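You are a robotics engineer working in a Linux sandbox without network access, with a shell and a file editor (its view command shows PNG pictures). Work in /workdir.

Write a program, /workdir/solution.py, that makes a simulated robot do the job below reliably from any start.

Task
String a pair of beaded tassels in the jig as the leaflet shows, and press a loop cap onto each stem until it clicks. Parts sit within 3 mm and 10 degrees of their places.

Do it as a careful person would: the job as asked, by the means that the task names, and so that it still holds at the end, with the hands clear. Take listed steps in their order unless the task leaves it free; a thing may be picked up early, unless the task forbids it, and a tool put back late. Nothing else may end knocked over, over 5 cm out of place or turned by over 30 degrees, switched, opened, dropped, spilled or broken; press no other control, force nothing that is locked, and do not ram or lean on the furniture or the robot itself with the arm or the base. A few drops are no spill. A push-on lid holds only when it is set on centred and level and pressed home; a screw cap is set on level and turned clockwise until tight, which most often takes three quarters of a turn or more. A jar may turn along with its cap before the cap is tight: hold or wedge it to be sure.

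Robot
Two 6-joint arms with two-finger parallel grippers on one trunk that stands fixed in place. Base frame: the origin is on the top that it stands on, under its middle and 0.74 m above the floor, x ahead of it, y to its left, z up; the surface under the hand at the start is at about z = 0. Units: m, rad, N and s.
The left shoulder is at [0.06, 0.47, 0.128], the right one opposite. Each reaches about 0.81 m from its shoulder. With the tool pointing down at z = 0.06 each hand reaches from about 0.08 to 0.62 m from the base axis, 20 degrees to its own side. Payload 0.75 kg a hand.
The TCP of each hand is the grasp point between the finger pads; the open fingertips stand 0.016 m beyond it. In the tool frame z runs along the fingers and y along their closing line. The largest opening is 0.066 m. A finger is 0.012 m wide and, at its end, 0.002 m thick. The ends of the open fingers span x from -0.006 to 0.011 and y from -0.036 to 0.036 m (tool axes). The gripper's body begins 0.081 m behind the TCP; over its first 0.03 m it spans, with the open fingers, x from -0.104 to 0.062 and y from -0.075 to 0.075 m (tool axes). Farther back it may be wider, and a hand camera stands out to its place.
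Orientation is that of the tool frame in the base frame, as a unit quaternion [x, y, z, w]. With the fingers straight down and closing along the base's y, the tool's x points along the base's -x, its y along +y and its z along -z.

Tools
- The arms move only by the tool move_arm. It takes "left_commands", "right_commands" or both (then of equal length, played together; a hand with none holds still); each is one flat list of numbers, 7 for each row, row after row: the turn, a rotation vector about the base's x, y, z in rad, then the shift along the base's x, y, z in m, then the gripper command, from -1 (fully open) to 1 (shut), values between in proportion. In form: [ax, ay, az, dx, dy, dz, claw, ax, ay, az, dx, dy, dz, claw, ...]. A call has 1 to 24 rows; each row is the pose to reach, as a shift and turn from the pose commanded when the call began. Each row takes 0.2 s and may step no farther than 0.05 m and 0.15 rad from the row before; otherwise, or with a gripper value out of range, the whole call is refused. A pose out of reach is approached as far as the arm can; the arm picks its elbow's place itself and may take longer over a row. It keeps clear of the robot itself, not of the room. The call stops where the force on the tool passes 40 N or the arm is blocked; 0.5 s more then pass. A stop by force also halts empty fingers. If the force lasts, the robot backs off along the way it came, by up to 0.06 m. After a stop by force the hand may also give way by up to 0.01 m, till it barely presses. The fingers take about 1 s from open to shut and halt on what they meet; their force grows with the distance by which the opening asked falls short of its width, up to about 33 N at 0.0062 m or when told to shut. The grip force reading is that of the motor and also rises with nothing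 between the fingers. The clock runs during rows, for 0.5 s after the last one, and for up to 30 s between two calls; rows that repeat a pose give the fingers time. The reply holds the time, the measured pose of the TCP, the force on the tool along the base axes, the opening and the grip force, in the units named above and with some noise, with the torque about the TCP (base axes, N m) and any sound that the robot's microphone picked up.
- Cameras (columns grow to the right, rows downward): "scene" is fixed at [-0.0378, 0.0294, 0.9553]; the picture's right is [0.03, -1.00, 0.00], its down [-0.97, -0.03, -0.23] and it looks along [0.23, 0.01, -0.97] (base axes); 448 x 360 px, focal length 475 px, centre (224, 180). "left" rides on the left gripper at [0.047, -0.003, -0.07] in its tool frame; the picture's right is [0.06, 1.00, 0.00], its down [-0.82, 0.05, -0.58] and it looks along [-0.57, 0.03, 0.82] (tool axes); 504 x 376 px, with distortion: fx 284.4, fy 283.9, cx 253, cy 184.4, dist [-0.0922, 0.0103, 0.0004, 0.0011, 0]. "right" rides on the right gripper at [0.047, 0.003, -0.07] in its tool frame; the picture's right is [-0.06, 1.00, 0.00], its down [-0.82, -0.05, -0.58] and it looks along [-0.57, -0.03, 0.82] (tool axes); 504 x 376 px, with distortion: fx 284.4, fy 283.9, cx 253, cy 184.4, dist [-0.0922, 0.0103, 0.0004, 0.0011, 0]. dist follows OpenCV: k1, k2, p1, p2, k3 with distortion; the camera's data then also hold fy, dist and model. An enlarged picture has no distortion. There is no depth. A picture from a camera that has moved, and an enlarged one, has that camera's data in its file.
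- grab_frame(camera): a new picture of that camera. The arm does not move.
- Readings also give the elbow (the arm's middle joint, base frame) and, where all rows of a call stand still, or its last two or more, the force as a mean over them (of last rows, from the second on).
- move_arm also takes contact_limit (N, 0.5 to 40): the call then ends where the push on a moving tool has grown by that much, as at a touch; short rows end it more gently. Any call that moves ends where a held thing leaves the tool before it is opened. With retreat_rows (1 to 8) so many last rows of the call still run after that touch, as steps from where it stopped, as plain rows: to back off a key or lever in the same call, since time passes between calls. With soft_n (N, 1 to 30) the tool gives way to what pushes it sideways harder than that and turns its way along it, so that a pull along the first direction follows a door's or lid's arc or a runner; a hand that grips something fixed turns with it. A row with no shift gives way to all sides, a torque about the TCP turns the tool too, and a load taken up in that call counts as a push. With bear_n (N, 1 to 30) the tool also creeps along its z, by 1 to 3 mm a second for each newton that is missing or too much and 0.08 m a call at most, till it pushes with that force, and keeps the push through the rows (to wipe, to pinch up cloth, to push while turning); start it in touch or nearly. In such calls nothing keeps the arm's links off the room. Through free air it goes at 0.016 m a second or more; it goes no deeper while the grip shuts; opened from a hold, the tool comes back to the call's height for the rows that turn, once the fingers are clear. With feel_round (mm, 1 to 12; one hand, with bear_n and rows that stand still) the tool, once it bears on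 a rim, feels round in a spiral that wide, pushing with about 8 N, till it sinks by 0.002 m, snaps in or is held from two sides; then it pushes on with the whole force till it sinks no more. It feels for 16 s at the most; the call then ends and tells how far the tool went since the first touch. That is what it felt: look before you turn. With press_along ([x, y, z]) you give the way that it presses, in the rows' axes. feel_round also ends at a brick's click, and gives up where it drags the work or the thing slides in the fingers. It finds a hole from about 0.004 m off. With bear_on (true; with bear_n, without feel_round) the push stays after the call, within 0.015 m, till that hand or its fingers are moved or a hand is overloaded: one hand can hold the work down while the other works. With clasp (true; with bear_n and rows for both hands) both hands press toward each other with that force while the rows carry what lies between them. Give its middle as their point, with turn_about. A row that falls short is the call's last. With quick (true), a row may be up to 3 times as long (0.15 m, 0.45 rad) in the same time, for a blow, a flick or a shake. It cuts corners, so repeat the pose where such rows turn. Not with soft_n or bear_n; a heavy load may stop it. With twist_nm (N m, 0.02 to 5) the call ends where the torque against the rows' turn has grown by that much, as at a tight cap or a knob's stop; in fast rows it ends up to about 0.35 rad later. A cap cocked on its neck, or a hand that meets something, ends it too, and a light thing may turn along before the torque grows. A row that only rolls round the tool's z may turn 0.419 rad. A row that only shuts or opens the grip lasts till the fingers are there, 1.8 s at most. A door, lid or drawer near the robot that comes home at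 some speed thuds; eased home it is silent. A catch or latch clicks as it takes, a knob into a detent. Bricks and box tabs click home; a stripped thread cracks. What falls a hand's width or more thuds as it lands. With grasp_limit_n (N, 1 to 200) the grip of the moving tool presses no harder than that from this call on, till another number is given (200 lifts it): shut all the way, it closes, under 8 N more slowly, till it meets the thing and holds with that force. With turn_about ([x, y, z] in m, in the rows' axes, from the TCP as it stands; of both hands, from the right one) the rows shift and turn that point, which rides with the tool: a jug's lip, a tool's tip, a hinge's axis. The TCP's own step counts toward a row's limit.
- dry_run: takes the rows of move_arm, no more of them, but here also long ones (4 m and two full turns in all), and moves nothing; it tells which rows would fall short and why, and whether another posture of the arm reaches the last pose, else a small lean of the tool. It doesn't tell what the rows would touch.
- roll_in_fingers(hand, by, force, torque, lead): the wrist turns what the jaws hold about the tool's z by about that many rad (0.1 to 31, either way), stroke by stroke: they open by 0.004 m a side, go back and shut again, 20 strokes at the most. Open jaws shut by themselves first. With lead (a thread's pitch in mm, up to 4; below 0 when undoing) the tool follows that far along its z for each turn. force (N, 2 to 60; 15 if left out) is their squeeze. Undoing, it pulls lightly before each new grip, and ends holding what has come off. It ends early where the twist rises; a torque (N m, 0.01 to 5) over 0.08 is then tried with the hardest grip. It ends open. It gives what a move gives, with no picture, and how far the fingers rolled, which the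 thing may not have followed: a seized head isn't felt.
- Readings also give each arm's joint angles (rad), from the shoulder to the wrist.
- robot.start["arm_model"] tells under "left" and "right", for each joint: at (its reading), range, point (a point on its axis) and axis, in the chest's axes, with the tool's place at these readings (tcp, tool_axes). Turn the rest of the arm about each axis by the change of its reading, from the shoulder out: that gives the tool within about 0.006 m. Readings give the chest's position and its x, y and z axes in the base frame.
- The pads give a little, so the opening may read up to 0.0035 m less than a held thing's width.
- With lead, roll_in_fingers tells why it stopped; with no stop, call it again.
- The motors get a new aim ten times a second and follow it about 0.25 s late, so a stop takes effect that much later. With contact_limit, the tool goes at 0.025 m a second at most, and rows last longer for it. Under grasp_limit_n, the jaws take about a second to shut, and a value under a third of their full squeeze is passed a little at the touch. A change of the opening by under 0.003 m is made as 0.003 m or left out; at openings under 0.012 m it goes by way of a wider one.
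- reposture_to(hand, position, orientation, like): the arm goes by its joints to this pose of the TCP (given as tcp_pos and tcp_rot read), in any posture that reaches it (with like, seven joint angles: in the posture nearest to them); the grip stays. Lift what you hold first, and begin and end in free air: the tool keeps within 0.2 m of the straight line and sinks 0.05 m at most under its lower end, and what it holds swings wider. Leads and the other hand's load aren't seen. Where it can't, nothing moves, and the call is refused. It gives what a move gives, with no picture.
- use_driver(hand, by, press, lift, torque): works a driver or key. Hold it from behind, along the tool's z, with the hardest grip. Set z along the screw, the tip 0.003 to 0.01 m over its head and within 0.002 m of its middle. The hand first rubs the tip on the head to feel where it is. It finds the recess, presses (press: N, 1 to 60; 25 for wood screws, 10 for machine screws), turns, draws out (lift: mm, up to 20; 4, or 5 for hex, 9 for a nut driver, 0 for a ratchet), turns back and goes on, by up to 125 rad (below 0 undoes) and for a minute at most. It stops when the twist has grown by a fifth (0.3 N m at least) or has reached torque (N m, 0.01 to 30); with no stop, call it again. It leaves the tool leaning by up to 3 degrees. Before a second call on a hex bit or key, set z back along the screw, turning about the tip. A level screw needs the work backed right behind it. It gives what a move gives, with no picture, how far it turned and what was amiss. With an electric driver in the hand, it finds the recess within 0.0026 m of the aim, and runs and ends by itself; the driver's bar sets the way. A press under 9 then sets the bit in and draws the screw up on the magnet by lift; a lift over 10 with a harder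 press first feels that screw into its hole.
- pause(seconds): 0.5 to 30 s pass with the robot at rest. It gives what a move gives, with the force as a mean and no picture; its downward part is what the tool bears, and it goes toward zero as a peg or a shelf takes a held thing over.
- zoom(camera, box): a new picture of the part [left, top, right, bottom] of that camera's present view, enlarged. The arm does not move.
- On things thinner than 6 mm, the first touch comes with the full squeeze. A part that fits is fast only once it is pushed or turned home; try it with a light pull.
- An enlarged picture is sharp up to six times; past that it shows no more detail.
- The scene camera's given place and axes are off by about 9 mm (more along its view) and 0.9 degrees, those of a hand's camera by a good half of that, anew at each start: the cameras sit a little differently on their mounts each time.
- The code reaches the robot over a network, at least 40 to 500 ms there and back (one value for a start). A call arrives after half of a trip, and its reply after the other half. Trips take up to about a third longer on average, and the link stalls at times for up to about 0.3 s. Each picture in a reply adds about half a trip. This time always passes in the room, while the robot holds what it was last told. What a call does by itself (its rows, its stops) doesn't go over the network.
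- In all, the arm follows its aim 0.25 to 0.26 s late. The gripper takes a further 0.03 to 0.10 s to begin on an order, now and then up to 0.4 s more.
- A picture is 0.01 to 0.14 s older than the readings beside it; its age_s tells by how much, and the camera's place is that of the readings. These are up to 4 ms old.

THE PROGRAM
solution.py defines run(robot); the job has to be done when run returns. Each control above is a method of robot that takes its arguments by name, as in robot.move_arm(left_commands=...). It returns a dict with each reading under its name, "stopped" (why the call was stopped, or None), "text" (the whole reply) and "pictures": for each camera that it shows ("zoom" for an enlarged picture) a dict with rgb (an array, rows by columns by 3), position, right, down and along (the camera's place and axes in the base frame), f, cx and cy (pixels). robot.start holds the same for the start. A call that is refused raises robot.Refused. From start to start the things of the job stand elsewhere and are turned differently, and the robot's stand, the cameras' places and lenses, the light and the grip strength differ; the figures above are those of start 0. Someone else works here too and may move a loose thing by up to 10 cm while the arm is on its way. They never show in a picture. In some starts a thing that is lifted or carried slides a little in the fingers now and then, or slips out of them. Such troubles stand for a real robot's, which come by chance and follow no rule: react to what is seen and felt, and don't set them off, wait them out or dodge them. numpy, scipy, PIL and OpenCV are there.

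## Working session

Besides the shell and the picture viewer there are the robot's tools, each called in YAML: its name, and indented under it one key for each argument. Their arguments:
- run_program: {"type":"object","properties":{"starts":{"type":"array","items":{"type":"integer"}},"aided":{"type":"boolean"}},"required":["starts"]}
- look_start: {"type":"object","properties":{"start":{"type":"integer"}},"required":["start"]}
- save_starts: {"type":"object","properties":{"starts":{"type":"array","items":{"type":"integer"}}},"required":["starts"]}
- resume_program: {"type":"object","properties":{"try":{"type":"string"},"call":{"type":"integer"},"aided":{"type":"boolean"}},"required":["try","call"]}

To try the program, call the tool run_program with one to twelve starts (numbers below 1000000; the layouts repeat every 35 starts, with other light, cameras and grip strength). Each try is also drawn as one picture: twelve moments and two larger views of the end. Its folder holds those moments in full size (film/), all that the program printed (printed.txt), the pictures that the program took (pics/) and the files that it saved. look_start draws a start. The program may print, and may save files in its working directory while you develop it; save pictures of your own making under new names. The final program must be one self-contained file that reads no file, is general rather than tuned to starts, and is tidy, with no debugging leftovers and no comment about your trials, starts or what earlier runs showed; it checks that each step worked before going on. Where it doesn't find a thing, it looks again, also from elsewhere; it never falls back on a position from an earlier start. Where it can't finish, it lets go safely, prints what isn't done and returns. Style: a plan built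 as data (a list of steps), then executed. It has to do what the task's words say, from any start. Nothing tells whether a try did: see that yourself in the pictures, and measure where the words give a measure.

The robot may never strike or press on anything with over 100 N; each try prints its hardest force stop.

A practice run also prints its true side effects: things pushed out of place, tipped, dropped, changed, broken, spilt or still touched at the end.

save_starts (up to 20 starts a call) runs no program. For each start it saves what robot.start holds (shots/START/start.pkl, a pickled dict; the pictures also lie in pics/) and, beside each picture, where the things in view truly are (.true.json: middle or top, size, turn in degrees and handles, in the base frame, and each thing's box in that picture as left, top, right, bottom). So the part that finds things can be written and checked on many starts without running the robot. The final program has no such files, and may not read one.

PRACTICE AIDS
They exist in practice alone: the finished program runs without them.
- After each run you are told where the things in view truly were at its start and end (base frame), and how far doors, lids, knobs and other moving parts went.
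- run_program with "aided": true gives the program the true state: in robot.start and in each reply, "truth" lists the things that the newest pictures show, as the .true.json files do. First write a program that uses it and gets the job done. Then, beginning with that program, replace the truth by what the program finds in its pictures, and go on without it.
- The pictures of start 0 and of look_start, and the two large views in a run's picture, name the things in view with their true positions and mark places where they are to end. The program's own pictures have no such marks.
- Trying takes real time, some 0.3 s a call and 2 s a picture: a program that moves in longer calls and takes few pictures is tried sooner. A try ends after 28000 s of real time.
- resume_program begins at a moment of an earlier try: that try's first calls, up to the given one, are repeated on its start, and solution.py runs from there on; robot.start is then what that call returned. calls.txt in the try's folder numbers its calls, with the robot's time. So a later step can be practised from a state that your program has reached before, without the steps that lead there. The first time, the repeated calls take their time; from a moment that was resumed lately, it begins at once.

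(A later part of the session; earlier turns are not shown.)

```bash
cd /workdir; cat src/e_stock.py src/h_skills.py
```

```text
# ---------------------------------------------------------------- the room and its parts

# Poses of the left hand (x, y, z, yaw, pitch, roll) that the right hand mirrors.
READY, PARKED = (0.25, 0.22, 0.26, 0, 0, 0), (0.28, 0.48, 0.27, -30, 10, 0)
SURVEY = [(0.23, 0.14, 0.24, 70, 35, 5), (0.22, 0.36, 0.24, 60, 35, -25), (0.14, 0.22, 0.24, 20, 30, 0),
          (0.14, 0.16, 0.23, -20, -15, -10), (0.33, 0.18, 0.24, -40, -5, -5), (0.22, 0.25, 0.23, -50, -35, 0),
          (0.19, 0.36, 0.24, -60, 5, 0), (0.31, 0.35, 0.24, -80, 25, 10), (0.33, 0.22, 0.24, -100, 30, 20),
          (0.25, 0.38, 0.24, -130, 35, 0), (0.23, 0.15, 0.24, -170, 35, 10), (0.24, 0.24, 0.24, -190, 30, 0)]
SURVEY_VARIANTS = [(0, 0, 0, 0, 0, 0), (0, 0.02, 0.015, 12, 0, 0), (0, 0.01, 0.03, -10, 5, 0)]


def mirrored(arm, place):
    x, y, z, yaw, pitch, roll = place
    return Pose(np.array([x, y * arm.side, z]), tool_axes(yaw * arm.side * DEG, pitch * DEG, roll * arm.side * DEG))


def survey(arms, variant):
    """Views of the whole table from both hands, which stay above all that stands on it."""
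    def go(place):
        follow_together({arm: [arm.kinematics.posture(*mirrored(arm, place))] for arm in arms})

    views = []
    go(READY)
    for place in SURVEY:
        go(np.add(place, SURVEY_VARIANTS[variant % len(SURVEY_VARIANTS)]))
        views += [arm.look() for arm in arms]
    go(READY)
    go(PARKED)
    return views


def fit_part(kind, guesses, patches, **options):
    """The best fit from some guesses; for a loop cap, with the turn of its loop."""
    if kind.shape is not CAP:
        return best_fit(kind.shape, guesses, patches, **options)
    looped = []
    for body in (fit(CAP, guess, patches, **options) for guess in guesses):
        around = [patch(view, body.position, LOOPED_CAP.extent + 3 * MM, view.held) for view in patches]
        looped += search(LOOPED_CAP, around, body.axes @ about(2, np.arange(0, 180, 12) * DEG), [0, 0, 0], 1)
    return best_fit(LOOPED_CAP, looped, patches, **options)


def fit_resting(kind, views, ground, count, earlier=(), reach=7 * MM):
    """A kind's best pose near a point of the ground: upright, or with its axis in one of count directions."""
    others, play, options = directions(count, 0 if kind.two_ended else -1), 15 * DEG, {}
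    if kind.shape is TASSEL:
        others, play = about(2, np.arange(0, 360, 6) * DEG) @ about(1, 91 * DEG), 3 * DEG
        options = {"widths": (3, 2, 1.5, 1, 0.7, 0.5, 0.4)}
    patches, fits = [patch(view, ground + UP * kind.foot, kind.span + reach + 3 * MM) for view in views], []
    for orientations, depth, play in ((np.eye(3)[None], 0, 2 * DEG), (others, 3 * MM * (len(views) > 1), play)):
        offsets = np.outer(-(orientations[:, 2] @ kind.shape.points.T).min(1) - kind.foot, UP)
        guesses = search(kind.shape, patches, orientations, [reach, reach, depth], 2 + count // 100, offsets)
        if kind.two_ended and orientations is others:
            guesses += [*earlier, *search_rims(kind.shape, best_fit(kind.shape, guesses, patches), patches)]
        if kind.shape is CAP and orientations is others:
            guesses += [Pose(guess.position, guess.axes @ about(0, np.pi)) for guess in guesses[:2]]
        found = fit_part(kind, guesses, patches, leeway=([4 * MM, 4 * MM, 1.5 * MM], play), **options)
        aloft = found.position[2] + (kind.shape.points @ found.axes[2]).min() - ground[2]
        fits.append(found._replace(evidence=found.evidence - 3 * max(abs(aloft) / MM - 5, 0)))
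    return fits[1] if fits[1].evidence > fits[0].evidence + 3 * len(views) else fits[0]


class Part:
    """Something loose: the kinds that it may be, each with its best pose, and the close views of it."""

    def __init__(self, fits, surety):
        self.surety, self.views, self.known, self.failures = surety, [], False, 0
        # Where it lies from the nearest pin, and which way a silk ball's flat underside is known to face.
        self.off_pin, self.underside = X, 0 * X
        self.weigh(fits)

    def weigh(self, fits):
        self.fits = fits
        self.assume(max(fits, key=lambda kind: fits[kind].evidence))

    def assume(self, kind):
        self.kind, self.pose = kind, Pose(*self.fits[kind][:2])

    def doubt(self, kind):
        """A cost for taking it to be of a kind."""
        if kind not in self.fits:
            return np.inf
        behind = max(found.score for found in self.fits.values()) - self.fits[kind].score
        return 12 * behind - 4 * np.log(self.surety) + 2 * self.failures

    def prising(self):
        """The turn that rolls a bead off a pin which is wedged in its side; zero if none is."""
        wedged = self.kind.two_ended and 5.5 * MM < norm(self.off_pin) < self.kind.width / 2 - 1.2 * MM
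        return np.cross(UP, unit(self.off_pin)) * 30 * DEG * wedged

    def columns(self):
        """Upright cylinders (x, y, radius, top) that hold it."""
        if self.kind.shape is TASSEL:
            along, radii = np.array([[-19, 0, 20, *range(40, 134, 10)], [14, 13, 13] + [5] * 10]) * MM
            x, y, z = (self.pose.position + along[:, None] * self.pose.axes[:, 2]).T
            return list(zip(x, y, radii, z + radii))
        points, (x, y, z) = self.kind.shape.points @ self.pose.axes.T, self.pose.position
        columns = [(x, y, norm(points[:, :2]).max(), z + points[:, 2].max())]
        if self.kind.shape is CAP:
            x, y, z = self.pose.position + self.pose.axes[:, 2] * LOOP_HEIGHT
            columns.append((x, y, 5 * MM, z + 5 * MM))
        return columns


HOVER = 3 * MM


class Stem:
    """A socket of the jig and what is strung in it."""

    def __init__(self, arm, socket):
        self.arm, self.strung = arm, []
        self.place(socket)

    def place(self, socket):
        self.socket, self.tip = socket, socket + UP * (TASSEL_LENGTH - SOCKET_DEPTH)

    def bare(self):
        """The length of stem above the last part."""
        return TASSEL_LENGTH - sum(kind.rise for kind in self.strung)

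    def top(self):
        """Where the last part's origin rests."""
        kind = self.strung[-1]
        return self.tip + UP * (kind.foot - (CAP_DEPTH if kind.shape is CAP else self.bare() + kind.rise))

    def stations(self, kind, gap=6 * MM):
        """Where the next part's origin is just before it goes on, and where it is let go."""
        if kind.shape is TASSEL:
            return [self.socket + UP * (kind.foot + HOVER + 2 * MM), self.socket + UP * (kind.foot - SOCKET_DEPTH + MM)]
        depth = CAP_DEPTH if kind.shape is CAP else min(self.bare() - gap, 45 * MM)
        return [self.tip + UP * (kind.foot + HOVER), self.tip + UP * (kind.foot - depth)]

    def columns(self):
        x, y, z = self.tip
        columns = [(x, y, 3 * MM, z)] if self.strung else []
        for kind, top in zip(self.strung, z - TASSEL_LENGTH + np.cumsum([kind.rise for kind in self.strung])):
            columns.append((x, y, kind.shape.radius, top + (26 * MM if kind.shape is CAP else 0)))
        return columns


class Room:
    """The table and what is on it."""

    def __init__(self, arms, views, features):
        self.arms, self.parts, self.blanks, self.surveys, self.fruitless = arms, [], [], 0, 0
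        self.overview = Overview(views, 14 * MM, 1.5 * MM)
        self.jig, self.leaflet = find_jig(views), find_leaflet(features, self.overview)
        self.boards = find_boards(views)
        self.clutter = find_clutter(self.overview, self.boxes())
        sockets = self.sockets_near([arm.kinematics.shoulder for arm in arms])
        self.stems = [Stem(arm, socket) for arm, socket in zip(arms, sockets)]
        self.find_parts(views)
        self.fixtures = ROBOT_COLUMNS + [(*part.pose.position[:2], 19 * MM, PIN_TOP + MM) for part in self.parts
                                         if part.kind.shape is TASSEL]

    def update(self, views):
        """Takes in a new survey."""
        self.fruitless += 1
        with contextlib.suppress(Trouble):
            self.jig = find_jig(views)
        self.boards = max(find_boards(views), self.boards, key=len)
        for stem, socket in zip(self.stems, self.sockets_near([stem.socket for stem in self.stems])):
            if norm(socket - stem.socket) > 4 * MM:
                stem.place(socket)
        self.find_parts(views)

    def pins(self):
        """The tops of the boards' pins."""
        pattern = grid([-1, 0, 1], [-1, 0, 1], [0]) * PIN_PITCH
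        feet = np.reshape([board.position + pattern @ board.axes.T for board in self.boards], (-1, 3))
        return feet * [1, 1, 0] + UP * PIN_TOP

    def sockets(self):
        return self.jig.position * [1, 1, 0] + UP * JIG_SIZE[2] + np.outer([1, -1], self.lengthwise()) * SOCKET_OFFSET

    def sockets_near(self, points):
        """The sockets in the order that brings them nearest to two points."""
        return min([self.sockets(), self.sockets()[::-1]], key=lambda pair: sum(norm(pair - points) ** 4))

    def has_clicked(self, stem):
        return any(norm(place - stem.tip) < 45 * MM for arm in self.arms for place in arm.clicks)

    def lengthwise(self):
        return unit(self.jig.axes[:, 0] * [1, 1, 0])

    def boxes(self):
        return [self.leaflet, solid(self.jig, JIG_SIZE), *(solid(board, BOARD_SIZE) for board in self.boards)]

    def obstacles(self, arm, without=()):
        """All but some parts or stems, with the other arm parked."""
        things = [thing for thing in self.parts + self.stems if thing not in without]
        columns = self.fixtures + [(PARKED[0], -arm.side * PARKED[1], 0.11, 0.6)]
        columns += [(x, y, 2.5 * MM, z) for x, y, z in self.pins()]
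        return Obstacles(self, arm, columns + [column for thing in things for column in thing.columns()])

    def ground(self, point):
        """The point of the table, a board or the jig under another; at an edge, one between their heights."""
        around = point * [1, 1, 0] + 6 * MM * heading(np.arange(6))
        tops = [(box_distance(box, around) < 0) * (box.position[2] + box.half[2]) for box in self.boxes()[1:]]
        return np.r_[point[:2], np.max(tops, 0).mean()]

    def sightings(self, views):
        """Rows of a colour, a point where something small of that colour shows, and how clearly.

        Fainter signs count when surveys have not led to the part that is sought."""
        keenness = 1 + 0.3 * max(self.fruitless - 1, 0)
        for z, on_jig in ((11 * MM, False), (JIG_SIZE[2] + 8 * MM, True)):
            overview = Overview(views, z, 1.2 * MM)
            cells = overview.ground
            area = (box_distance(self.boxes()[1], cells * [1, 1, 0]) < 0) == on_jig
            area &= (cells[..., 0] > 0) & (np.abs(cells[..., 1]) < 0.52)
            area &= (self.overview.at(self.clutter, cells) > 9 * MM) & (box_distance(self.leaflet, cells) > -4 * MM)
            for x, y, radius in [column[:3] for column in ROBOT_COLUMNS] + [(*s[:2], 22 * MM) for s in self.sockets()]:
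                area &= norm(cells[..., :2] - [x, y]) > radius
            maps = {colour: cv2.GaussianBlur(np.float32(mask), (0, 0), 4) * 1.8
                    for colour, mask in colour_masks(overview.tint).items()}
            maps["plain"] = overview.glints() / 2
            for colour, image in maps.items():
                for cell in map(tuple, overview.peaks(image * keenness, 0.5, 14 * MM)):
                    if area[cell]:
                        yield colour, cells[cell], min(image[cell] * keenness, 1)

    def find_parts(self, views):
        parts, self.parts, self.stale = [], [], False
        self.surveys += 1
        for colour, point, clearness in self.sightings(views):
            near = best_views(views, point + 12 * MM * heading(np.arange(6)), 4)
            if near:
                fits = {kind: fit_resting(kind, near, self.ground(point), 40)
                        for kind in KINDS.values() if kind.colour == colour}
                score = max(found.score for found in fits.values())
                parts.append(Part(fits, clearness * np.clip(score / 0.4, 0.1, 1)))
                parts[-1].failures = 3 * sum(norm((point - blank)[:2]) < 8 * MM for blank in self.blanks)
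        for part in sorted(parts, key=lambda part: -part.surety):
            same = [other for other in self.parts if norm((part.pose.position - other.pose.position)[:2]) < 11 * MM]
            if same:
                same[0].fits = {**part.fits, **same[0].fits}
            elif part.surety > 0.3:
                part.off_pin = min((part.pose.position - self.pins()) * [1, 1, 0], key=norm, default=X)
                self.parts.append(part)
        DEV('stock', self)  # dev

    def likeliest(self, kind, arm):
        """The part that is best taken for a kind by an arm, or None."""
        def cost(part):
            place = part.pose.position
            astray = min(box_distance(box, place) for box in self.boxes()[1:])
            return part.doubt(kind) + (astray / 0.08) ** 2 - 2 * np.tanh(place[1] * arm.side / 0.1) - part.known

        return min((part for part in self.parts if cost(part) < 16), key=cost, default=None)


# ---------------------------------------------------------------- picking up and putting down

GRIP_FORCE, PRISING_FORCE, PAD_GIVE = 28, 26, 1.6 * MM
BETWEEN_ARMS = 0.2 * X
Pick = namedtuple("Pick", "arm grasp direct cost")


def choose_pick(room, stem, part, detours):
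    """The best way to take a part: by either arm, perhaps brushing other beads, perhaps only to set it down anew."""
    beads = [other for other in room.parts if other.kind.shape is not TASSEL]
    looker = next((arm for arm in room.arms if part.views and part.views[-1].kinematics is arm.kinematics), stem.arm)
    ways = [(4 * (arm is not looker) + 20 * brushing + 14 * (1 + detours) * (not direct), arm, brushing, direct)
            for arm in room.arms for brushing in (False, True) for direct in (True, False)]
    best = Pick(looker, None, False, np.inf)
    for penalty, arm, brushing, direct in sorted(ways, key=lambda way: way[0])[:None if part.known else 2]:
        if best.cost < penalty + 5:
            break
        costs = ((PITCHES - np.clip(PITCHES, *LEANS)) / (20 * DEG)) ** 2
        if direct:
            costs = pitch_costs(room.obstacles(arm, [stem, part]), part.kind, stem.stations(part.kind))
        near = arm.pose().axes if part.views and arm is looker else None
        grasp = best_grasp(room.obstacles(arm, [part] + beads * brushing), part, costs, near)
        if grasp and grasp.cost + penalty < best.cost:
            best = Pick(arm, grasp, direct, grasp.cost + penalty)
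    DEV('pick', part, best)  # dev
    return best


def is_above(arm, grasp):
    here = arm.pose()
    off = arm.miss(shifted(grasp.tool, grasp.way), PAD_SPOTS[1])
    return norm(off[:2]) < 10 * MM and abs(off[2]) < 15 * MM and norm(turn_of(here.axes @ grasp.tool.axes.T)) < 20 * DEG


def descend(arm, tool, way):
    """Brings the open fingers to a pose along a way, and exactly so at its end."""
    arm.settle(shifted(tool, way - 13 * MM * unit(way)), PAD_SPOTS[1], [2 * MM, 2 * MM, 5 * MM], tries=2)
    sag = arm.sag
    arm.settle(tool, PAD_SPOTS[1], [1.5 * MM, 1.5 * MM, MM], 0.15, 3)
    if arm.support > TOUCH:
        arm.sag = sag
        arm.lift(MM, 0.15)


def prise(arm, twist):
    """Rolls the held bead off a pin, bearing on it so that the board stays down."""
    here, foot, depth = arm.pose(), leading_end(arm.load[0], within(arm.pose(), arm.load[1])), 6 * MM
    for share in np.r_[0, np.linspace(0, 1, 8)]:
        arm.glide(shifted(rolled(here, foot, share * twist), -UP * depth), 0.3)
        depth = min(depth + 0.25 * MM * (PRISING_FORCE - arm.support), 18 * MM)


def feels_like(kind, opening):
    """Tells whether shut jaws stand as wide as a kind is, and no nearer to the width of another of its colour."""
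    misfits = {other: abs(other.width - PAD_GIVE - opening) for other in KINDS.values() if other.colour == kind.colour}
    return opening > 0.6 * MM and misfits[kind] == min(misfits.values()) < 3 * MM


def grip(room, arm, part, grasp):
    """Takes a part from above it and lifts it; tells whether the jaws found it."""
    kind, arm.jaws = part.kind, grasp.jaws
    descend(arm, grasp.tool, grasp.way)
    DEV('grasp', arm, grasp)  # dev
    arm.set_jaws(0, grasp_limit_n=GRIP_FORCE)
    DEV('shut', arm)  # dev
    if feels_like(kind, arm.opening):
        room.parts.remove(part)
        arm.load = kind, within(inverse(arm.pose()), Pose(part.pose.position, part.pose.axes))
        if arm.load[1].axes[:, 2] @ grasp.held.axes[:, 2] < 0:
            arm.load = kind, Pose(arm.load[1].position, arm.load[1].axes @ about(0, np.pi))
        if part.prising().any():
            prise(arm, part.prising())
    else:
        arm.set_jaws(grasp.jaws)
        part.views, part.known, part.failures = [], False, part.failures + 1
    arm.lift(norm(grasp.way), 0.4)
    return arm.load is not None


def put_down(room, arm, near):
    """Sets the load on a free spot of the table."""
    goal = resting_place(arm, room.obstacles(arm), near)
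    travel(room, arm, shifted(goal, UP * APPROACH))
    descend(arm, goal, UP * APPROACH)
    kind, held = arm.load
    part, arm.load = Part({kind: Fit(*within(arm.pose(), held), 1, 1)}, 1.0), None
    part.underside = -part.pose.axes[:, 2] * (kind.shape is BALL)
    room.parts.append(part)
    arm.set_jaws(max(kind.width + 10 * MM, 16 * MM))
    arm.lift(APPROACH)
    DEV('put down', kind.name, part.pose.position * 1e3, angle_between(part.pose.axes[:, 2], UP) / DEG)  # dev


def empty_hands(room):
    for arm in room.arms:
        if arm.is_holding():
            put_down(room, arm, arm.pose().position)
        arm.load = None


def fetch(room, stem, kind):
    """Gets a part of a kind into a hand that can string it, and returns that arm."""
    empty_hands(room)
    detours = 0
    for _ in range(24):
        part = room.likeliest(kind, stem.arm)
        if (room.stale or part is None) and room.fruitless < len(SURVEY_VARIANTS):
            take_stock(room)
            continue
        if part is None:
            break
        part.assume(kind)
        part.underside = part.underside * (detours < 2 and part.failures < 3)
        arm, grasp, direct, _ = choose_pick(room, stem, part, detours)
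        if part.known and grasp is None:
            part.views, part.known, part.failures = [], False, part.failures + 3
        elif part.known and is_above(arm, grasp):
            if grip(room, arm, part, grasp):
                if direct:
                    room.fruitless = 0
                    return arm
                examine_load(arm)
                put_down(room, arm, BETWEEN_ARMS)
                detours += 1
        else:
            if grasp and (part.known or not part.views):
                arm.jaws, goal = grasp.jaws, shifted(grasp.tool, grasp.way)
            else:
                arm = arm if part.views else min(room.arms, key=lambda arm: -arm.side * part.pose.position[1])
                shunned = part.views[-1].position if part.views else None
                goal = viewpoint(arm, room.obstacles(arm), part.pose.position, shunned)
            travel(room, arm, goal)
            if not examine(room, arm, part):
                room.parts.remove(part)
                room.blanks.append(part.pose.position)
                room.stale = part.surety > 0.7 and part.failures < 3 and not room.fruitless
    raise Trouble(f"no {kind.name} could be found and taken")


# ---------------------------------------------------------------- stringing

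# How far each try at threading aims aside: across the jaws' closing line and along it.
NUDGES = np.array([(0, 0), (0, 0), (-1, 0), (1, 0), (0, 1), (0, -1)]) * 1.6 * MM


def upright(arm, place):
    """The tool's pose, nearest to the present one, that has the held part upright at a place."""
    held, tool = arm.load[1], arm.pose().axes
    tool = swing(tool @ held.axes[:, 2], UP) @ tool
    return Pose(place - tool @ held.position, tool)


def load_stations(arm, stem):
    return stem.stations(arm.load[0], max(6 * MM, overhang(*arm.load) + 3 * MM))


def bring(room, arm, stem):
    """Carries the load near its target, and measures both."""
    examine_load(arm)
    kind, held = arm.load
    places = load_stations(arm, stem)
    tools = within(Pose(places[0], about(2, YAWS)), inverse(held))
    costs = deliveries(room.obstacles(arm, [stem]), kind, pick_row(held, None), places)[0]
    costs += 0.15 * np.sum(np.square(arm.kinematics.posture(*tools) - arm.q), 1)
    hover = cheapest(tools, costs, f"no way to string the {kind.name} as it is held")
    if kind.shape is TASSEL:
        stem.place(np.r_[locate(room, arm, hover, SOCKET, stem.socket)[:2], JIG_SIZE[2]])
    else:
        stem.tip = locate(room, arm, hover, rod(min(stem.bare() - 2 * MM, 12 * MM)), stem.tip)


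def is_astray(arm, place, lag):
    """Tells whether the load is seen tilted, or its leading end beside or above the place where it should be."""
    examine_load(arm)
    kind, pose = arm.load[0], within(arm.pose(), arm.load[1])
    off = leading_end(kind, pose) - place
    aside = norm(off[:2]) > (6 if kind.shape is TASSEL else 4) * MM
    return aside or off[2] > lag or angle_between(pose.axes[:, 2], UP) > 14 * DEG


def thread(room, arm, stem, nudge):
    """Lowers the load over the stem, or into the socket; if it meets a rim instead, lifts it again and says no."""
    travel(room, arm, upright(arm, load_stations(arm, stem)[0] + UP * 7 * MM), 0.5)
    examine_load(arm)
    (above, below), along = load_stations(arm, stem), unit(arm.pose().axes[:, 1] * [1, 1, 0])
    hover, end = upright(arm, above + nudge @ [np.cross(UP, along), along]), leading_end(*arm.load)
    arm.settle(hover, end, [0.7 * MM, 0.7 * MM, 1.8 * MM], 0.15, 6)
    DEV('hover', arm, hover, end)  # dev
    first = HOVER + 9 * MM
    depths = np.unique(np.clip([0, 24 * MM, np.inf], first, max(above[2] - below[2], first)))
    for depth in depths:
        goal, lag = shifted(hover, -UP * depth), (5.3 if depth == first else 8) * MM
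        halt = arm.glide(goal, 0.1)
        DEV('down', arm, goal, end)  # dev
        arm.check_load()
        blocked = halt or arm.miss(goal, end)[2] > lag
        if blocked or depth in depths[[0, -1]] and is_astray(arm, goal.position + goal.axes @ end, lag):
            arm.follow(arm.line(shifted(hover, UP * 14 * MM)), 0.3)
            return False
    return True


def withdraw(arm, stem, opening):
    """Opens the fingers and lifts them clear of a stem."""
    arm.load = None
    arm.set_jaws(opening)
    arm.lift(max(stem.tip[2] + 30 * MM - arm.pose().position[2], 30 * MM), 0.6)


def string(room, stem, kind):
    """Puts a tassel into its socket or a part onto its stem, and sees it in its place."""
    arm = fetch(room, stem, kind)
    for nudge in NUDGES:
        bring(room, arm, stem)
        if thread(room, arm, stem, nudge):
            withdraw(arm, stem, max(kind.width + 10 * MM, 16 * MM))
            if not confirm(room, arm, stem, kind, GLIMPSED):
                raise Trouble(f"the {kind.name} does not show in its place")
            return
    raise Trouble(f"the {kind.name} does not go on")


def confirm(room, arm, stem, kind, least):
    """Counts a part as strung unless it is not to be seen in its place."""
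    stem.strung.append(kind)
    found = None
    try:
        found = find_topmost(room, arm, stem, least)
        DEV('done', arm, stem)  # dev
    finally:
        placed = found is not None or kind.shape is CAP and room.has_clicked(stem)
        if not placed:
            stem.strung.pop()
            room.stale = True
    return placed
```

```bash
cd /workdir; cat src/g_look.py src/j_job.py src/e_room.py; cat tmp/seq.py; cat mont.py
```

```text
# ---------------------------------------------------------------- going about and looking closely

# The least share of a shape's edges that shows a thing: beyond doubt, where it is sought, where it was just put.
CLEAR, SEEN, GLIMPSED = 0.52, 0.36, 0.22
# How far from where one arm has seen a thing the other may see it: as a rule, and at worst.
SEARCH_REACH, WIDE_REACH = 12 * MM, 24 * MM


def go(room, arm, goal, pace=1.0):
    """Takes an arm to a pose by a clear way, stopping at each corner; after a halt, by another way."""
    def attempt():
        for post in room.obstacles(arm).route(arm.q, arm.kinematics.posture(*goal), arm.spheres()):
            arm.follow([post], pace)

    try:
        attempt()
    except Halt:
        attempt()


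def is_parked(arm):
    return norm(arm.pose().position - mirrored(arm, PARKED).position) < 0.04


def park(room, arm):
    if not is_parked(arm):
        go(room, arm, mirrored(arm, PARKED))


def travel(room, arm, goal, pace=1.0):
    """Takes an arm to a pose, once the other arm is out of the way."""
    for other in room.arms:
        if other is not arm:
            park(room, other)
    go(room, arm, goal, pace)


def take_stock(room):
    for arm in room.arms:
        park(room, arm)
        arm.jaws = WIDEST
    room.update(survey(room.arms, room.surveys))


def whole(kind):
    return LOOPED_CAP if kind.shape is CAP else kind.shape


def examine(room, arm, part):
    """Looks at a part from where the arm is; tells whether it is there."""
    place, sought = part.pose.position, part.kind
    view = arm.look() if part.kind.shape is TASSEL else arm.zoom(place, 24 * MM)
    part.views = [other for other in part.views[-2:] if other.kinematics is arm.kinematics] + [view]
    if not part.known:
        fits = {kind: fit_resting(kind, part.views, room.ground(place), 300, [earlier])
                for kind, earlier in part.fits.items()}
        part.weigh({kind: found for kind, found in fits.items()
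                    if colour_at(view, found.position, kind.shape.radius) == kind.colour} or fits)
    shape, patches = whole(part.kind), [patch(view, part.pose.position, part.kind.span + 7 * MM)]
    guesses = search(shape, patches, [part.pose.axes], [4 * MM, 4 * MM, 0], 1) + [Pose(*part.pose[:2])]
    found = best_fit(shape, guesses, patches, leeway=([3 * MM, 3 * MM, 0.7 * MM], 2 * DEG))
    DEV('examine', shape, found, view, Pose(place, part.pose.axes), part, colour_at(view, found.position, shape.radius))  # dev
    if found.score < SEEN or colour_at(view, found.position, shape.radius) != part.kind.colour:
        return False
    stands = angle_between(found.axes[:, 2], UP) < 7 * DEG
    if stands:
        found = found._replace(axes=swing(found.axes[:, 2], UP) @ found.axes)
    apart = max(angle_between(other.position - place, view.position - place) for other in part.views)
    if part.known or stands and part.kind is sought or apart > 20 * DEG:
        part.known, part.surety = True, 1.0
        part.weigh({part.kind: found})
        if shape is BALL and shows_flat(view, found):
            part.underside = found.axes[:, 2]
            DEV('flat', part.underside)  # dev
    return True


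def leading_end(kind, pose):
    return pose.position - pose.axes[:, 2] * kind.foot


def likelier(found, other, held):
    """Of two fits of a load, the first, which starts from how it was held, unless the other is clearly better."""
    lead = 2 + min(angle_between(other.axes[:, 2], held.axes[:, 2]) / (5 * DEG), 3)
    return other if other.evidence > found.evidence + lead else found


def fit_held_tassel(arm, kind, held):
    """How a tassel hangs from the fingers, by its silhouette since its fringe has no clean edges; or None."""
    view = arm.zoom(within(arm.pose(), held).position, 36 * MM).in_tool()
    patches = [patch(pink_silhouette(view), held.position, 40 * MM)]
    options = {"leeway": (np.multiply([1.5, 0.5, 0.4], MM), np.multiply([0.7, 3, 1], DEG)), "pivot": kind.hold}
    guesses = [Pose(held.position + X * shift + (held.axes - axes)[:, 2] * kind.hold, axes)
               for shift in (-2 * MM, 2 * MM) for axes in about(1, np.arange(-14, 15, 2) * DEG) @ held.axes]
    found = likelier(fit(TASSEL_OUTLINE, held, patches, **options),
                     best_fit(TASSEL_OUTLINE, guesses, patches, **options), held)
    DEV('held', TASSEL_OUTLINE, found, view, held)  # dev
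    head = found.position + found.axes[:, 2] * 25 * MM
    return found if colour_at(view, head, 16 * MM) == kind.colour else None


def fit_held_bead(arm, kind, held):
    """How a bead or cap lies between the pads, or None."""
    view = arm.zoom(within(arm.pose(), held).position, kind.span + 6 * MM).in_tool()
    patches = [patch(view, held.position, kind.span + 10 * MM, held=True)]
    options = {"leeway": ([2 * MM, 0.5 * MM, MM], 4 * DEG), "pivot": kind.hold}
    guesses = search(kind.shape, patches, held.axes @ directions(120, 0.3), [5 * MM, MM, 3 * MM], 3)
    if kind.two_ended:
        guesses += search_rims(kind.shape, best_fit(kind.shape, guesses, patches, **options), patches)
    found = likelier(fit(whole(kind), held, patches, **options), fit_part(kind, guesses, patches, **options), held)
    DEV('held', whole(kind), found, view, held)  # dev
    return found if found.score > (SEEN + GLIMPSED) / 2 else None


def examine_load(arm):
    """Measures how the part lies in the fingers."""
    kind, held = arm.load
    if not is_hidden(kind, held):
        found = (fit_held_tassel if kind.shape is TASSEL else fit_held_bead)(arm, kind, held)
        if found is None:
            raise Trouble(f"the {kind.name} does not lie in the fingers as it should")
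        arm.load = kind, Pose(*found[:2])


def fit_upright(shape, view, place, reach):
    """The best fit of an upright shape within some reach of a place whose height is about known."""
    patches = [patch(view, place, shape.extent + reach + 5 * MM)]
    level_view = angle_between(view.position - place, UP) > 50 * DEG
    turns, cells = [0], max(3, round(reach / (4 * MM)))
    if shape is LOOPED_CAP:
        turns, cells = np.arange(0, 180, 15) * DEG, max(1, round(reach / (6 * MM)))
    middles = (np.arange(cells) * 2 + 1 - cells) * reach / cells
    cell = [reach / cells, reach / cells, 3 * MM * level_view]
    guesses = [search(shape, patches, [about(2, turned)], cell, 1, [x, y, 0])[0]
               for turned, x, y in grid(turns, middles, middles)]
    return best_fit(shape, guesses, patches, widths=(0.6, 0.4, 0.3, 0.25, 0.25),
                    leeway=([3 * MM, 3 * MM, (0.3 + level_view) * MM], np.multiply([1.5, 1.5, 10], DEG)))


def find_upright(arm, shape, place, reach, colour=None, least=SEEN):
    """Looks for an upright shape near a place, and for a cap also nearer and farther; gives the fit or None."""
    view = arm.zoom(place, min(shape.extent, shape.radius + 6 * MM) + reach + 4 * MM)
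    found = fit_upright(shape, view, place, reach)
    if shape is LOOPED_CAP and found.score < CLEAR:
        ray = unit(found.position - view.position)
        others = [fit_upright(shape, view, found.position + ray * depth * MM, 3 * MM) for depth in range(-12, 13, 3)]
        found = max([found] + [other for other in others if other.score > CLEAR], key=lambda other: other.score)
    DEV('target', shape, found, view, Pose(place, np.eye(3)), None, colour_at(view, found.position, shape.radius))  # dev
    if found.score > least and colour in (None, colour_at(view, found.position, shape.radius)):
        return found
    return None


def locate(room, arm, hover, shape, place):
    """Carries the load round a target till two sights of it cross; gives that point."""
    sights, lines = [stem.socket + UP * 30 * MM - place for stem in room.stems if stem.strung], []
    for least, reach in itertools.product((CLEAR, SEEN), [SEARCH_REACH] * 3 + [WIDE_REACH] * 2):
        travel(room, arm, lookout(arm, room.obstacles(arm), hover, place, shape.radius + 7 * MM, sights))
        found, camera = find_upright(arm, shape, place, reach, least=least), arm.sight(arm.q).position
        sights.append(place - camera)
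        if found:
            ray = unit(found.position - camera)
            lines.append(np.c_[np.eye(3), found.position] - np.outer(ray, np.r_[ray, ray @ found.position]))
            for other in lines[:-1]:
                rows = np.vstack([other, lines[-1], 0.2 * np.r_[UP, place[2]]])
                point, misfit = np.linalg.lstsq(rows[:, :3], rows[:, 3], rcond=None)[:2]
                DEV('crossing', point * 1e3, np.sqrt(misfit) * 1e3)  # dev
                if misfit[0] < MM ** 2:
                    return point
    room.stale = True
    raise Trouble("the stem or its socket is not to be seen")


def find_topmost(room, arm, stem, least=SEEN):
    """Looks, from several sides if need be, for a stem's last part in its place; gives the fit or None."""
    kind, shunned = stem.strung[-1], None
    shape, place, colour = whole(kind), stem.top(), kind.colour
    if kind.shape is TASSEL:
        shape, place, colour, least = rod(12 * MM), stem.tip, None, SEEN
    for reach, needed in [(5 * MM, least)] + [(SEARCH_REACH, least)] * 2 + [(WIDE_REACH, CLEAR)] * 2:
        if shunned is not None or not arm.sight(arm.q).shows(place + shape.radius * heading(np.arange(6))).all():
            travel(room, arm, viewpoint(arm, room.obstacles(arm), place, shunned))
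        found = find_upright(arm, shape, place, reach, colour, needed)
        if found:
            return found
        shunned = arm.sight(arm.q).position
    return None


# ---------------------------------------------------------------- the job

Step = namedtuple("Step", "action kind stem words")
STRINGING = ["tassel", "bell cap", "silk ball", "stone spacer", "drum bead", "stone spacer", "pearl"]
# Each step of the leaflet is done on both stems before the next; the arm that ends one begins the next.
PLAN = [Step(string, KINDS[name], stem, f"set the {name} in place")
        for n, name in enumerate(STRINGING) for stem in ((1, 0) if n % 2 else (0, 1))]
PLAN += [Step(action, KINDS["loop cap"], stem, words) for stem in (1, 0)
         for action, words in ((string, "set the loop cap on"), (fasten, "turn the loop and press the cap home"))]


def get_bearings(arms):
    """Surveys the table, calibrates the arms on what they saw, and maps the room."""
    models, views = [arm.kinematics for arm in arms], []
    for variant in range(len(SURVEY_VARIANTS)):
        try:
            views += survey(arms, variant)
            features, agreeing = calibrate(models, views)
            DEV('cal', agreeing)  # dev
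            if min(agreeing) < 100:
                raise Trouble("too little shows in several pictures at once")
            motion = level(models, views)
            return Room(arms, views, features @ turn(motion[:3]).T + motion[3:])
        except MISHAPS as trouble:
            print(f"Looking again: {trouble}.")
    raise Trouble("the table could not be made out")


def recover(room, stem, kind):
    """Frees the hands after a mishap; tells whether the part has got to its place all the same."""
    placed = False
    for arm in room.arms:
        if is_parked(arm):
            continue
        arm.set_jaws(arm.jaws)
        at_stem = norm((arm.pose().position - stem.tip)[:2]) < 25 * MM
        rise = stem.tip[2] + (30 * MM if at_stem else 0) - arm.pose().position[2]
        if arm.is_holding():
            arm.lift(max(rise, APPROACH), 0.3)
            put_down(room, arm, arm.pose().position)
            continue
        lost, arm.load = arm.load is not None, None
        arm.set_jaws(max(arm.opening, 18 * MM, (kind.width + 10 * MM) * at_stem))
        arm.lift(max(rise, APPROACH))
        placed = lost and at_stem and confirm(room, arm, stem, kind, SEEN)
        room.stale |= lost and not placed
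    return placed


def carry_out(room, step):
    """Does a step, with some more tries after mishaps; tells whether it is done."""
    stem, room.fruitless = room.stems[step.stem], 0
    for _ in range(7):
        try:
            step.action(room, stem, step.kind)
            return True
        except MISHAPS as trouble:
            print(f"Trouble on the {stem.arm.hand} stem: {trouble}.")
            DEV('TROUBLE', trouble)  # dev
        for _ in range(3):
            with contextlib.suppress(*MISHAPS):
                if recover(room, stem, step.kind):
                    return True
                break
    return False


def execute(room, plan):
    """Does the steps in their order, leaving a stem alone once one of its steps has failed; gives those not done."""
    undone = []
    for step in plan:
        DEV('STEP', room, step)  # dev
        if any(failed.stem == step.stem for failed in undone) or not carry_out(room, step):
            undone.append(step)
    with contextlib.suppress(*MISHAPS):
        empty_hands(room)
    for arm in room.arms:
        with contextlib.suppress(*MISHAPS):
            park(room, arm)
    return undone


def run(robot):
    try:
        room = get_bearings([Arm(robot, hand) for hand in HANDS])
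    except Trouble as trouble:
        print(f"Nothing is done: {trouble}.")
        return
    undone = execute(room, PLAN)
    for step in undone:
        print(f"Not done on the {HANDS[step.stem]} stem: {step.words}.")
    if not undone:
        print("Both tassels are strung and both caps have clicked.")


# ---------------------------------------------------------------- keeping clear

def finger_spheres():
    rows = []
    for back in (1, 5, 11, 19, 30, 46, 66, 82):
        radius = min(0.75 + 0.21 * back, 14)
        rows += [(x, radius, 15.8 - back, radius + 0.08 * back)
                 for x in np.linspace(-1 - 0.41 * back + radius, 8.7 + 0.3 * back - radius, 3)]
    return np.array(rows) * MM


# Spheres (x, y, z, radius) that cover the hand in the tool's axes, each with a margin.
FINGER_SPHERES = finger_spheres()
BODY_SPHERES = np.array([(x, y, -90, 22) for x in (-10, 10) for y in (-62, -32, 0, 32, 62)]
                        + [(53, 0, -86, 24), (36, 0, -104, 28), (-70, 0, -118, 34), (-102, 0, -118, 36)]
                        + [(0, 0, z, 52) for z in (-130, -165, -200)]) * MM
# Upright cylinders (x, y, radius, top): the robot's mast, its shoulders, and the space that it keeps round its feet.
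ROBOT_COLUMNS = [(0.01, 0, 0.06, 1.0), (0.06, 0.47, 0.092, 0.2), (0.06, -0.47, 0.092, 0.2),
                 (0.06, 0.47, 0.116, 0.08), (0.06, -0.47, 0.116, 0.08)]
CLUTTER_HEIGHT = 40 * MM


def hand_spheres(opening):
    fingers = [(FINGER_SPHERES + [0, opening / 2, 0, 0]) * [1, side, 1, 1] for side in (-1, 1)]
    return np.vstack([*fingers, BODY_SPHERES])


class Obstacles:
    """What an arm has to keep clear of at one moment."""

    def __init__(self, room, arm, columns):
        self.room, self.kinematics, self.snags = room, arm.kinematics, arm.snags
        self.boxes, self.columns = room.boxes(), np.array(columns, np.float32)

    def distance(self, points):
        x, y, z = np.moveaxis(points.astype(np.float32)[..., None], -2, 0)
        aside = np.hypot(x - self.columns[:, 0], y - self.columns[:, 1]) - self.columns[:, 2]
        above = z - self.columns[:, 3]
        least = (np.hypot(np.maximum(aside, 0), np.maximum(above, 0)) + np.minimum(np.maximum(aside, above), 0)).min(-1)
        clutter = np.hypot(self.room.overview.at(self.room.clutter, points), np.maximum(z[..., 0] - CLUTTER_HEIGHT, 0))
        return np.min([least, clutter, z[..., 0]] + [box_distance(box, points) for box in self.boxes], 0)

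    def clearance(self, q, spheres):
        """For each posture, the least gap round the hand's spheres and the forearm; none near a snag."""
        chain = self.kinematics.chain(q)
        hand = chain.tcp[:, None] + spheres[:, :3] @ chain.tool.transpose(0, 2, 1)
        forearm = np.linspace(chain.wrist, chain.elbow, 6, axis=1)[:, 1:]
        gaps = self.distance(np.concatenate([hand, forearm], 1)) - np.r_[spheres[:, 3], [0.055] * 5]
        return np.min([gaps.min(1)] + [0.06 * (norm(q - snag) - 0.3) for snag in self.snags], 0)

    def strain(self, q):
        """A cost that grows near the ends of the joints' useful ranges, and is endless beyond them."""
        lowest = np.maximum(self.kinematics.limits[:, 0] + 0.08, [-2, -9, 0.62, -9, 0.25, -9])
        spare = np.minimum(q - lowest, np.minimum(self.kinematics.limits[:, 1] - 0.06, [2, 9, 9, 9, 9, 9]) - q)
        return np.where(spare.min(-1) > 0, np.sum((0.12 / (np.abs(spare) + 0.04)) ** 2, -1), np.inf)

    def route(self, start, goal, spheres, margin=20 * MM):
        """Postures by which to reach a goal: the shortest clear way through some raised postures."""
        ends, chance = self.kinematics.chain(np.array([start, goal])), np.random.default_rng(0)
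        posts = [np.array([start, goal])]
        between = start + np.linspace(0, 1, 5)[:, None] * (goal - start)
        for rise, stray in ((0.01, 0.03), (0.025, 0.08), (0.04, 0.2), (0.07, 0.2), (0.11, 0.2), (0.18, 0.2)):
            for strayed in (between, *between + stray * chance.normal(size=(4, 5, 6)) * [1, 1, 1, 1.5, 1.5, 2]):
                chain = self.kinematics.chain(strayed)
                posts.append(self.kinematics.posture(chain.tcp + UP * rise, chain.tool))
        posts = np.vstack(posts)
        gaps = self.clearance(posts, spheres)

        def is_clear(q, gap):
            away = norm(self.kinematics.chain(q).tcp[:, None] - ends.tcp)
            return gap > np.minimum(margin, (gaps[:2] - MM + margin * away / 0.12).min(1))

        posts = posts[(np.arange(len(posts)) < 2) | np.isfinite(self.strain(posts)) & is_clear(posts, gaps)]
        tcp = self.kinematics.chain(posts).tcp
        lengths = np.hypot(norm(tcp[:, None] - tcp), 0.25 * norm(posts[:, None] - posts)) + 0.01
        checked = set()
        while True:
            before, path = dijkstra(lengths, indices=1, return_predecessors=True)[1], [0]
            while path[-1] > 1 or len(path) == 1:
                path.append(before[path[-1]])
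            if path[-1] < 0:
                if margin > 4 * MM:
                    return self.route(start, goal, spheres, margin / 2)
                raise Trouble("there is no clear way")
            for a, b in set(zip(path, path[1:])) - checked:
                q = np.linspace(posts[a], posts[b], 2 + int(lengths[a, b] / 0.008))
                checked.add((a, b))
                if not is_clear(q, self.clearance(q, spheres)).all():
                    lengths[a, b] = lengths[b, a] = np.inf
                    break
            else:
                return list(posts[path[1:]])
import glob,json,numpy as np,sys
run=sys.argv[1]; a,b=int(sys.argv[2]),int(sys.argv[3])
fs=sorted(glob.glob(f'runs/{run}/pics/*.json'),key=lambda p:int(p.split('/')[-1].split('_')[0]))
for f in fs:
    n=int(f.split('/')[-1].split('_')[0])
    if 'true' in f or not a<=n<=b: continue
    d=json.load(open(f)); p=np.array(d['position']); al=np.array(d['along']); r=np.array(d['right']); dn=np.array(d['down'])
    from PIL import Image
    w,h=Image.open(f[:-5]+'.png').size
    ray=al+r*(w/2-d['cx'])/d['f']+dn*(h/2-d['cy'])/d['f']
    g=p+ray*(0.008-p[2])/ray[2]
    if 'zoom' in f: print(f.split('/')[-1],np.round(p*1e3),np.round(g*1e3),round(d['f']))
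    else: print(f.split('/')[-1][:-5],end=' ')
import sys, cv2, numpy as np
def mont(files, out, cols=4, scale=1.0, labels=None):
    ims=[cv2.imread(f) if isinstance(f,str) else f for f in files]
    h=max(i.shape[0] for i in ims); w=max(i.shape[1] for i in ims)
    rows=(len(ims)+cols-1)//cols
    M=np.zeros((rows*h,cols*w,3),np.uint8)
    for k,i in enumerate(ims):
        r,c=divmod(k,cols); M[r*h:r*h+i.shape[0],c*w:c*w+i.shape[1]]=i
        if labels: cv2.putText(M,str(labels[k]),(c*w+4,r*h+18),0,0.55,(0,255,255),1,cv2.LINE_AA)
    if scale!=1: M=cv2.resize(M,None,fx=scale,fy=scale,interpolation=cv2.INTER_AREA if scale<1 else cv2.INTER_CUBIC)
    cv2.imwrite(out,M)
if __name__=='__main__':
    mont(sys.argv[4:],sys.argv[1],int(sys.argv[2]),float(sys.argv[3]),[f.split('/')[-1][:-4] for f in sys.argv[4:]])
```

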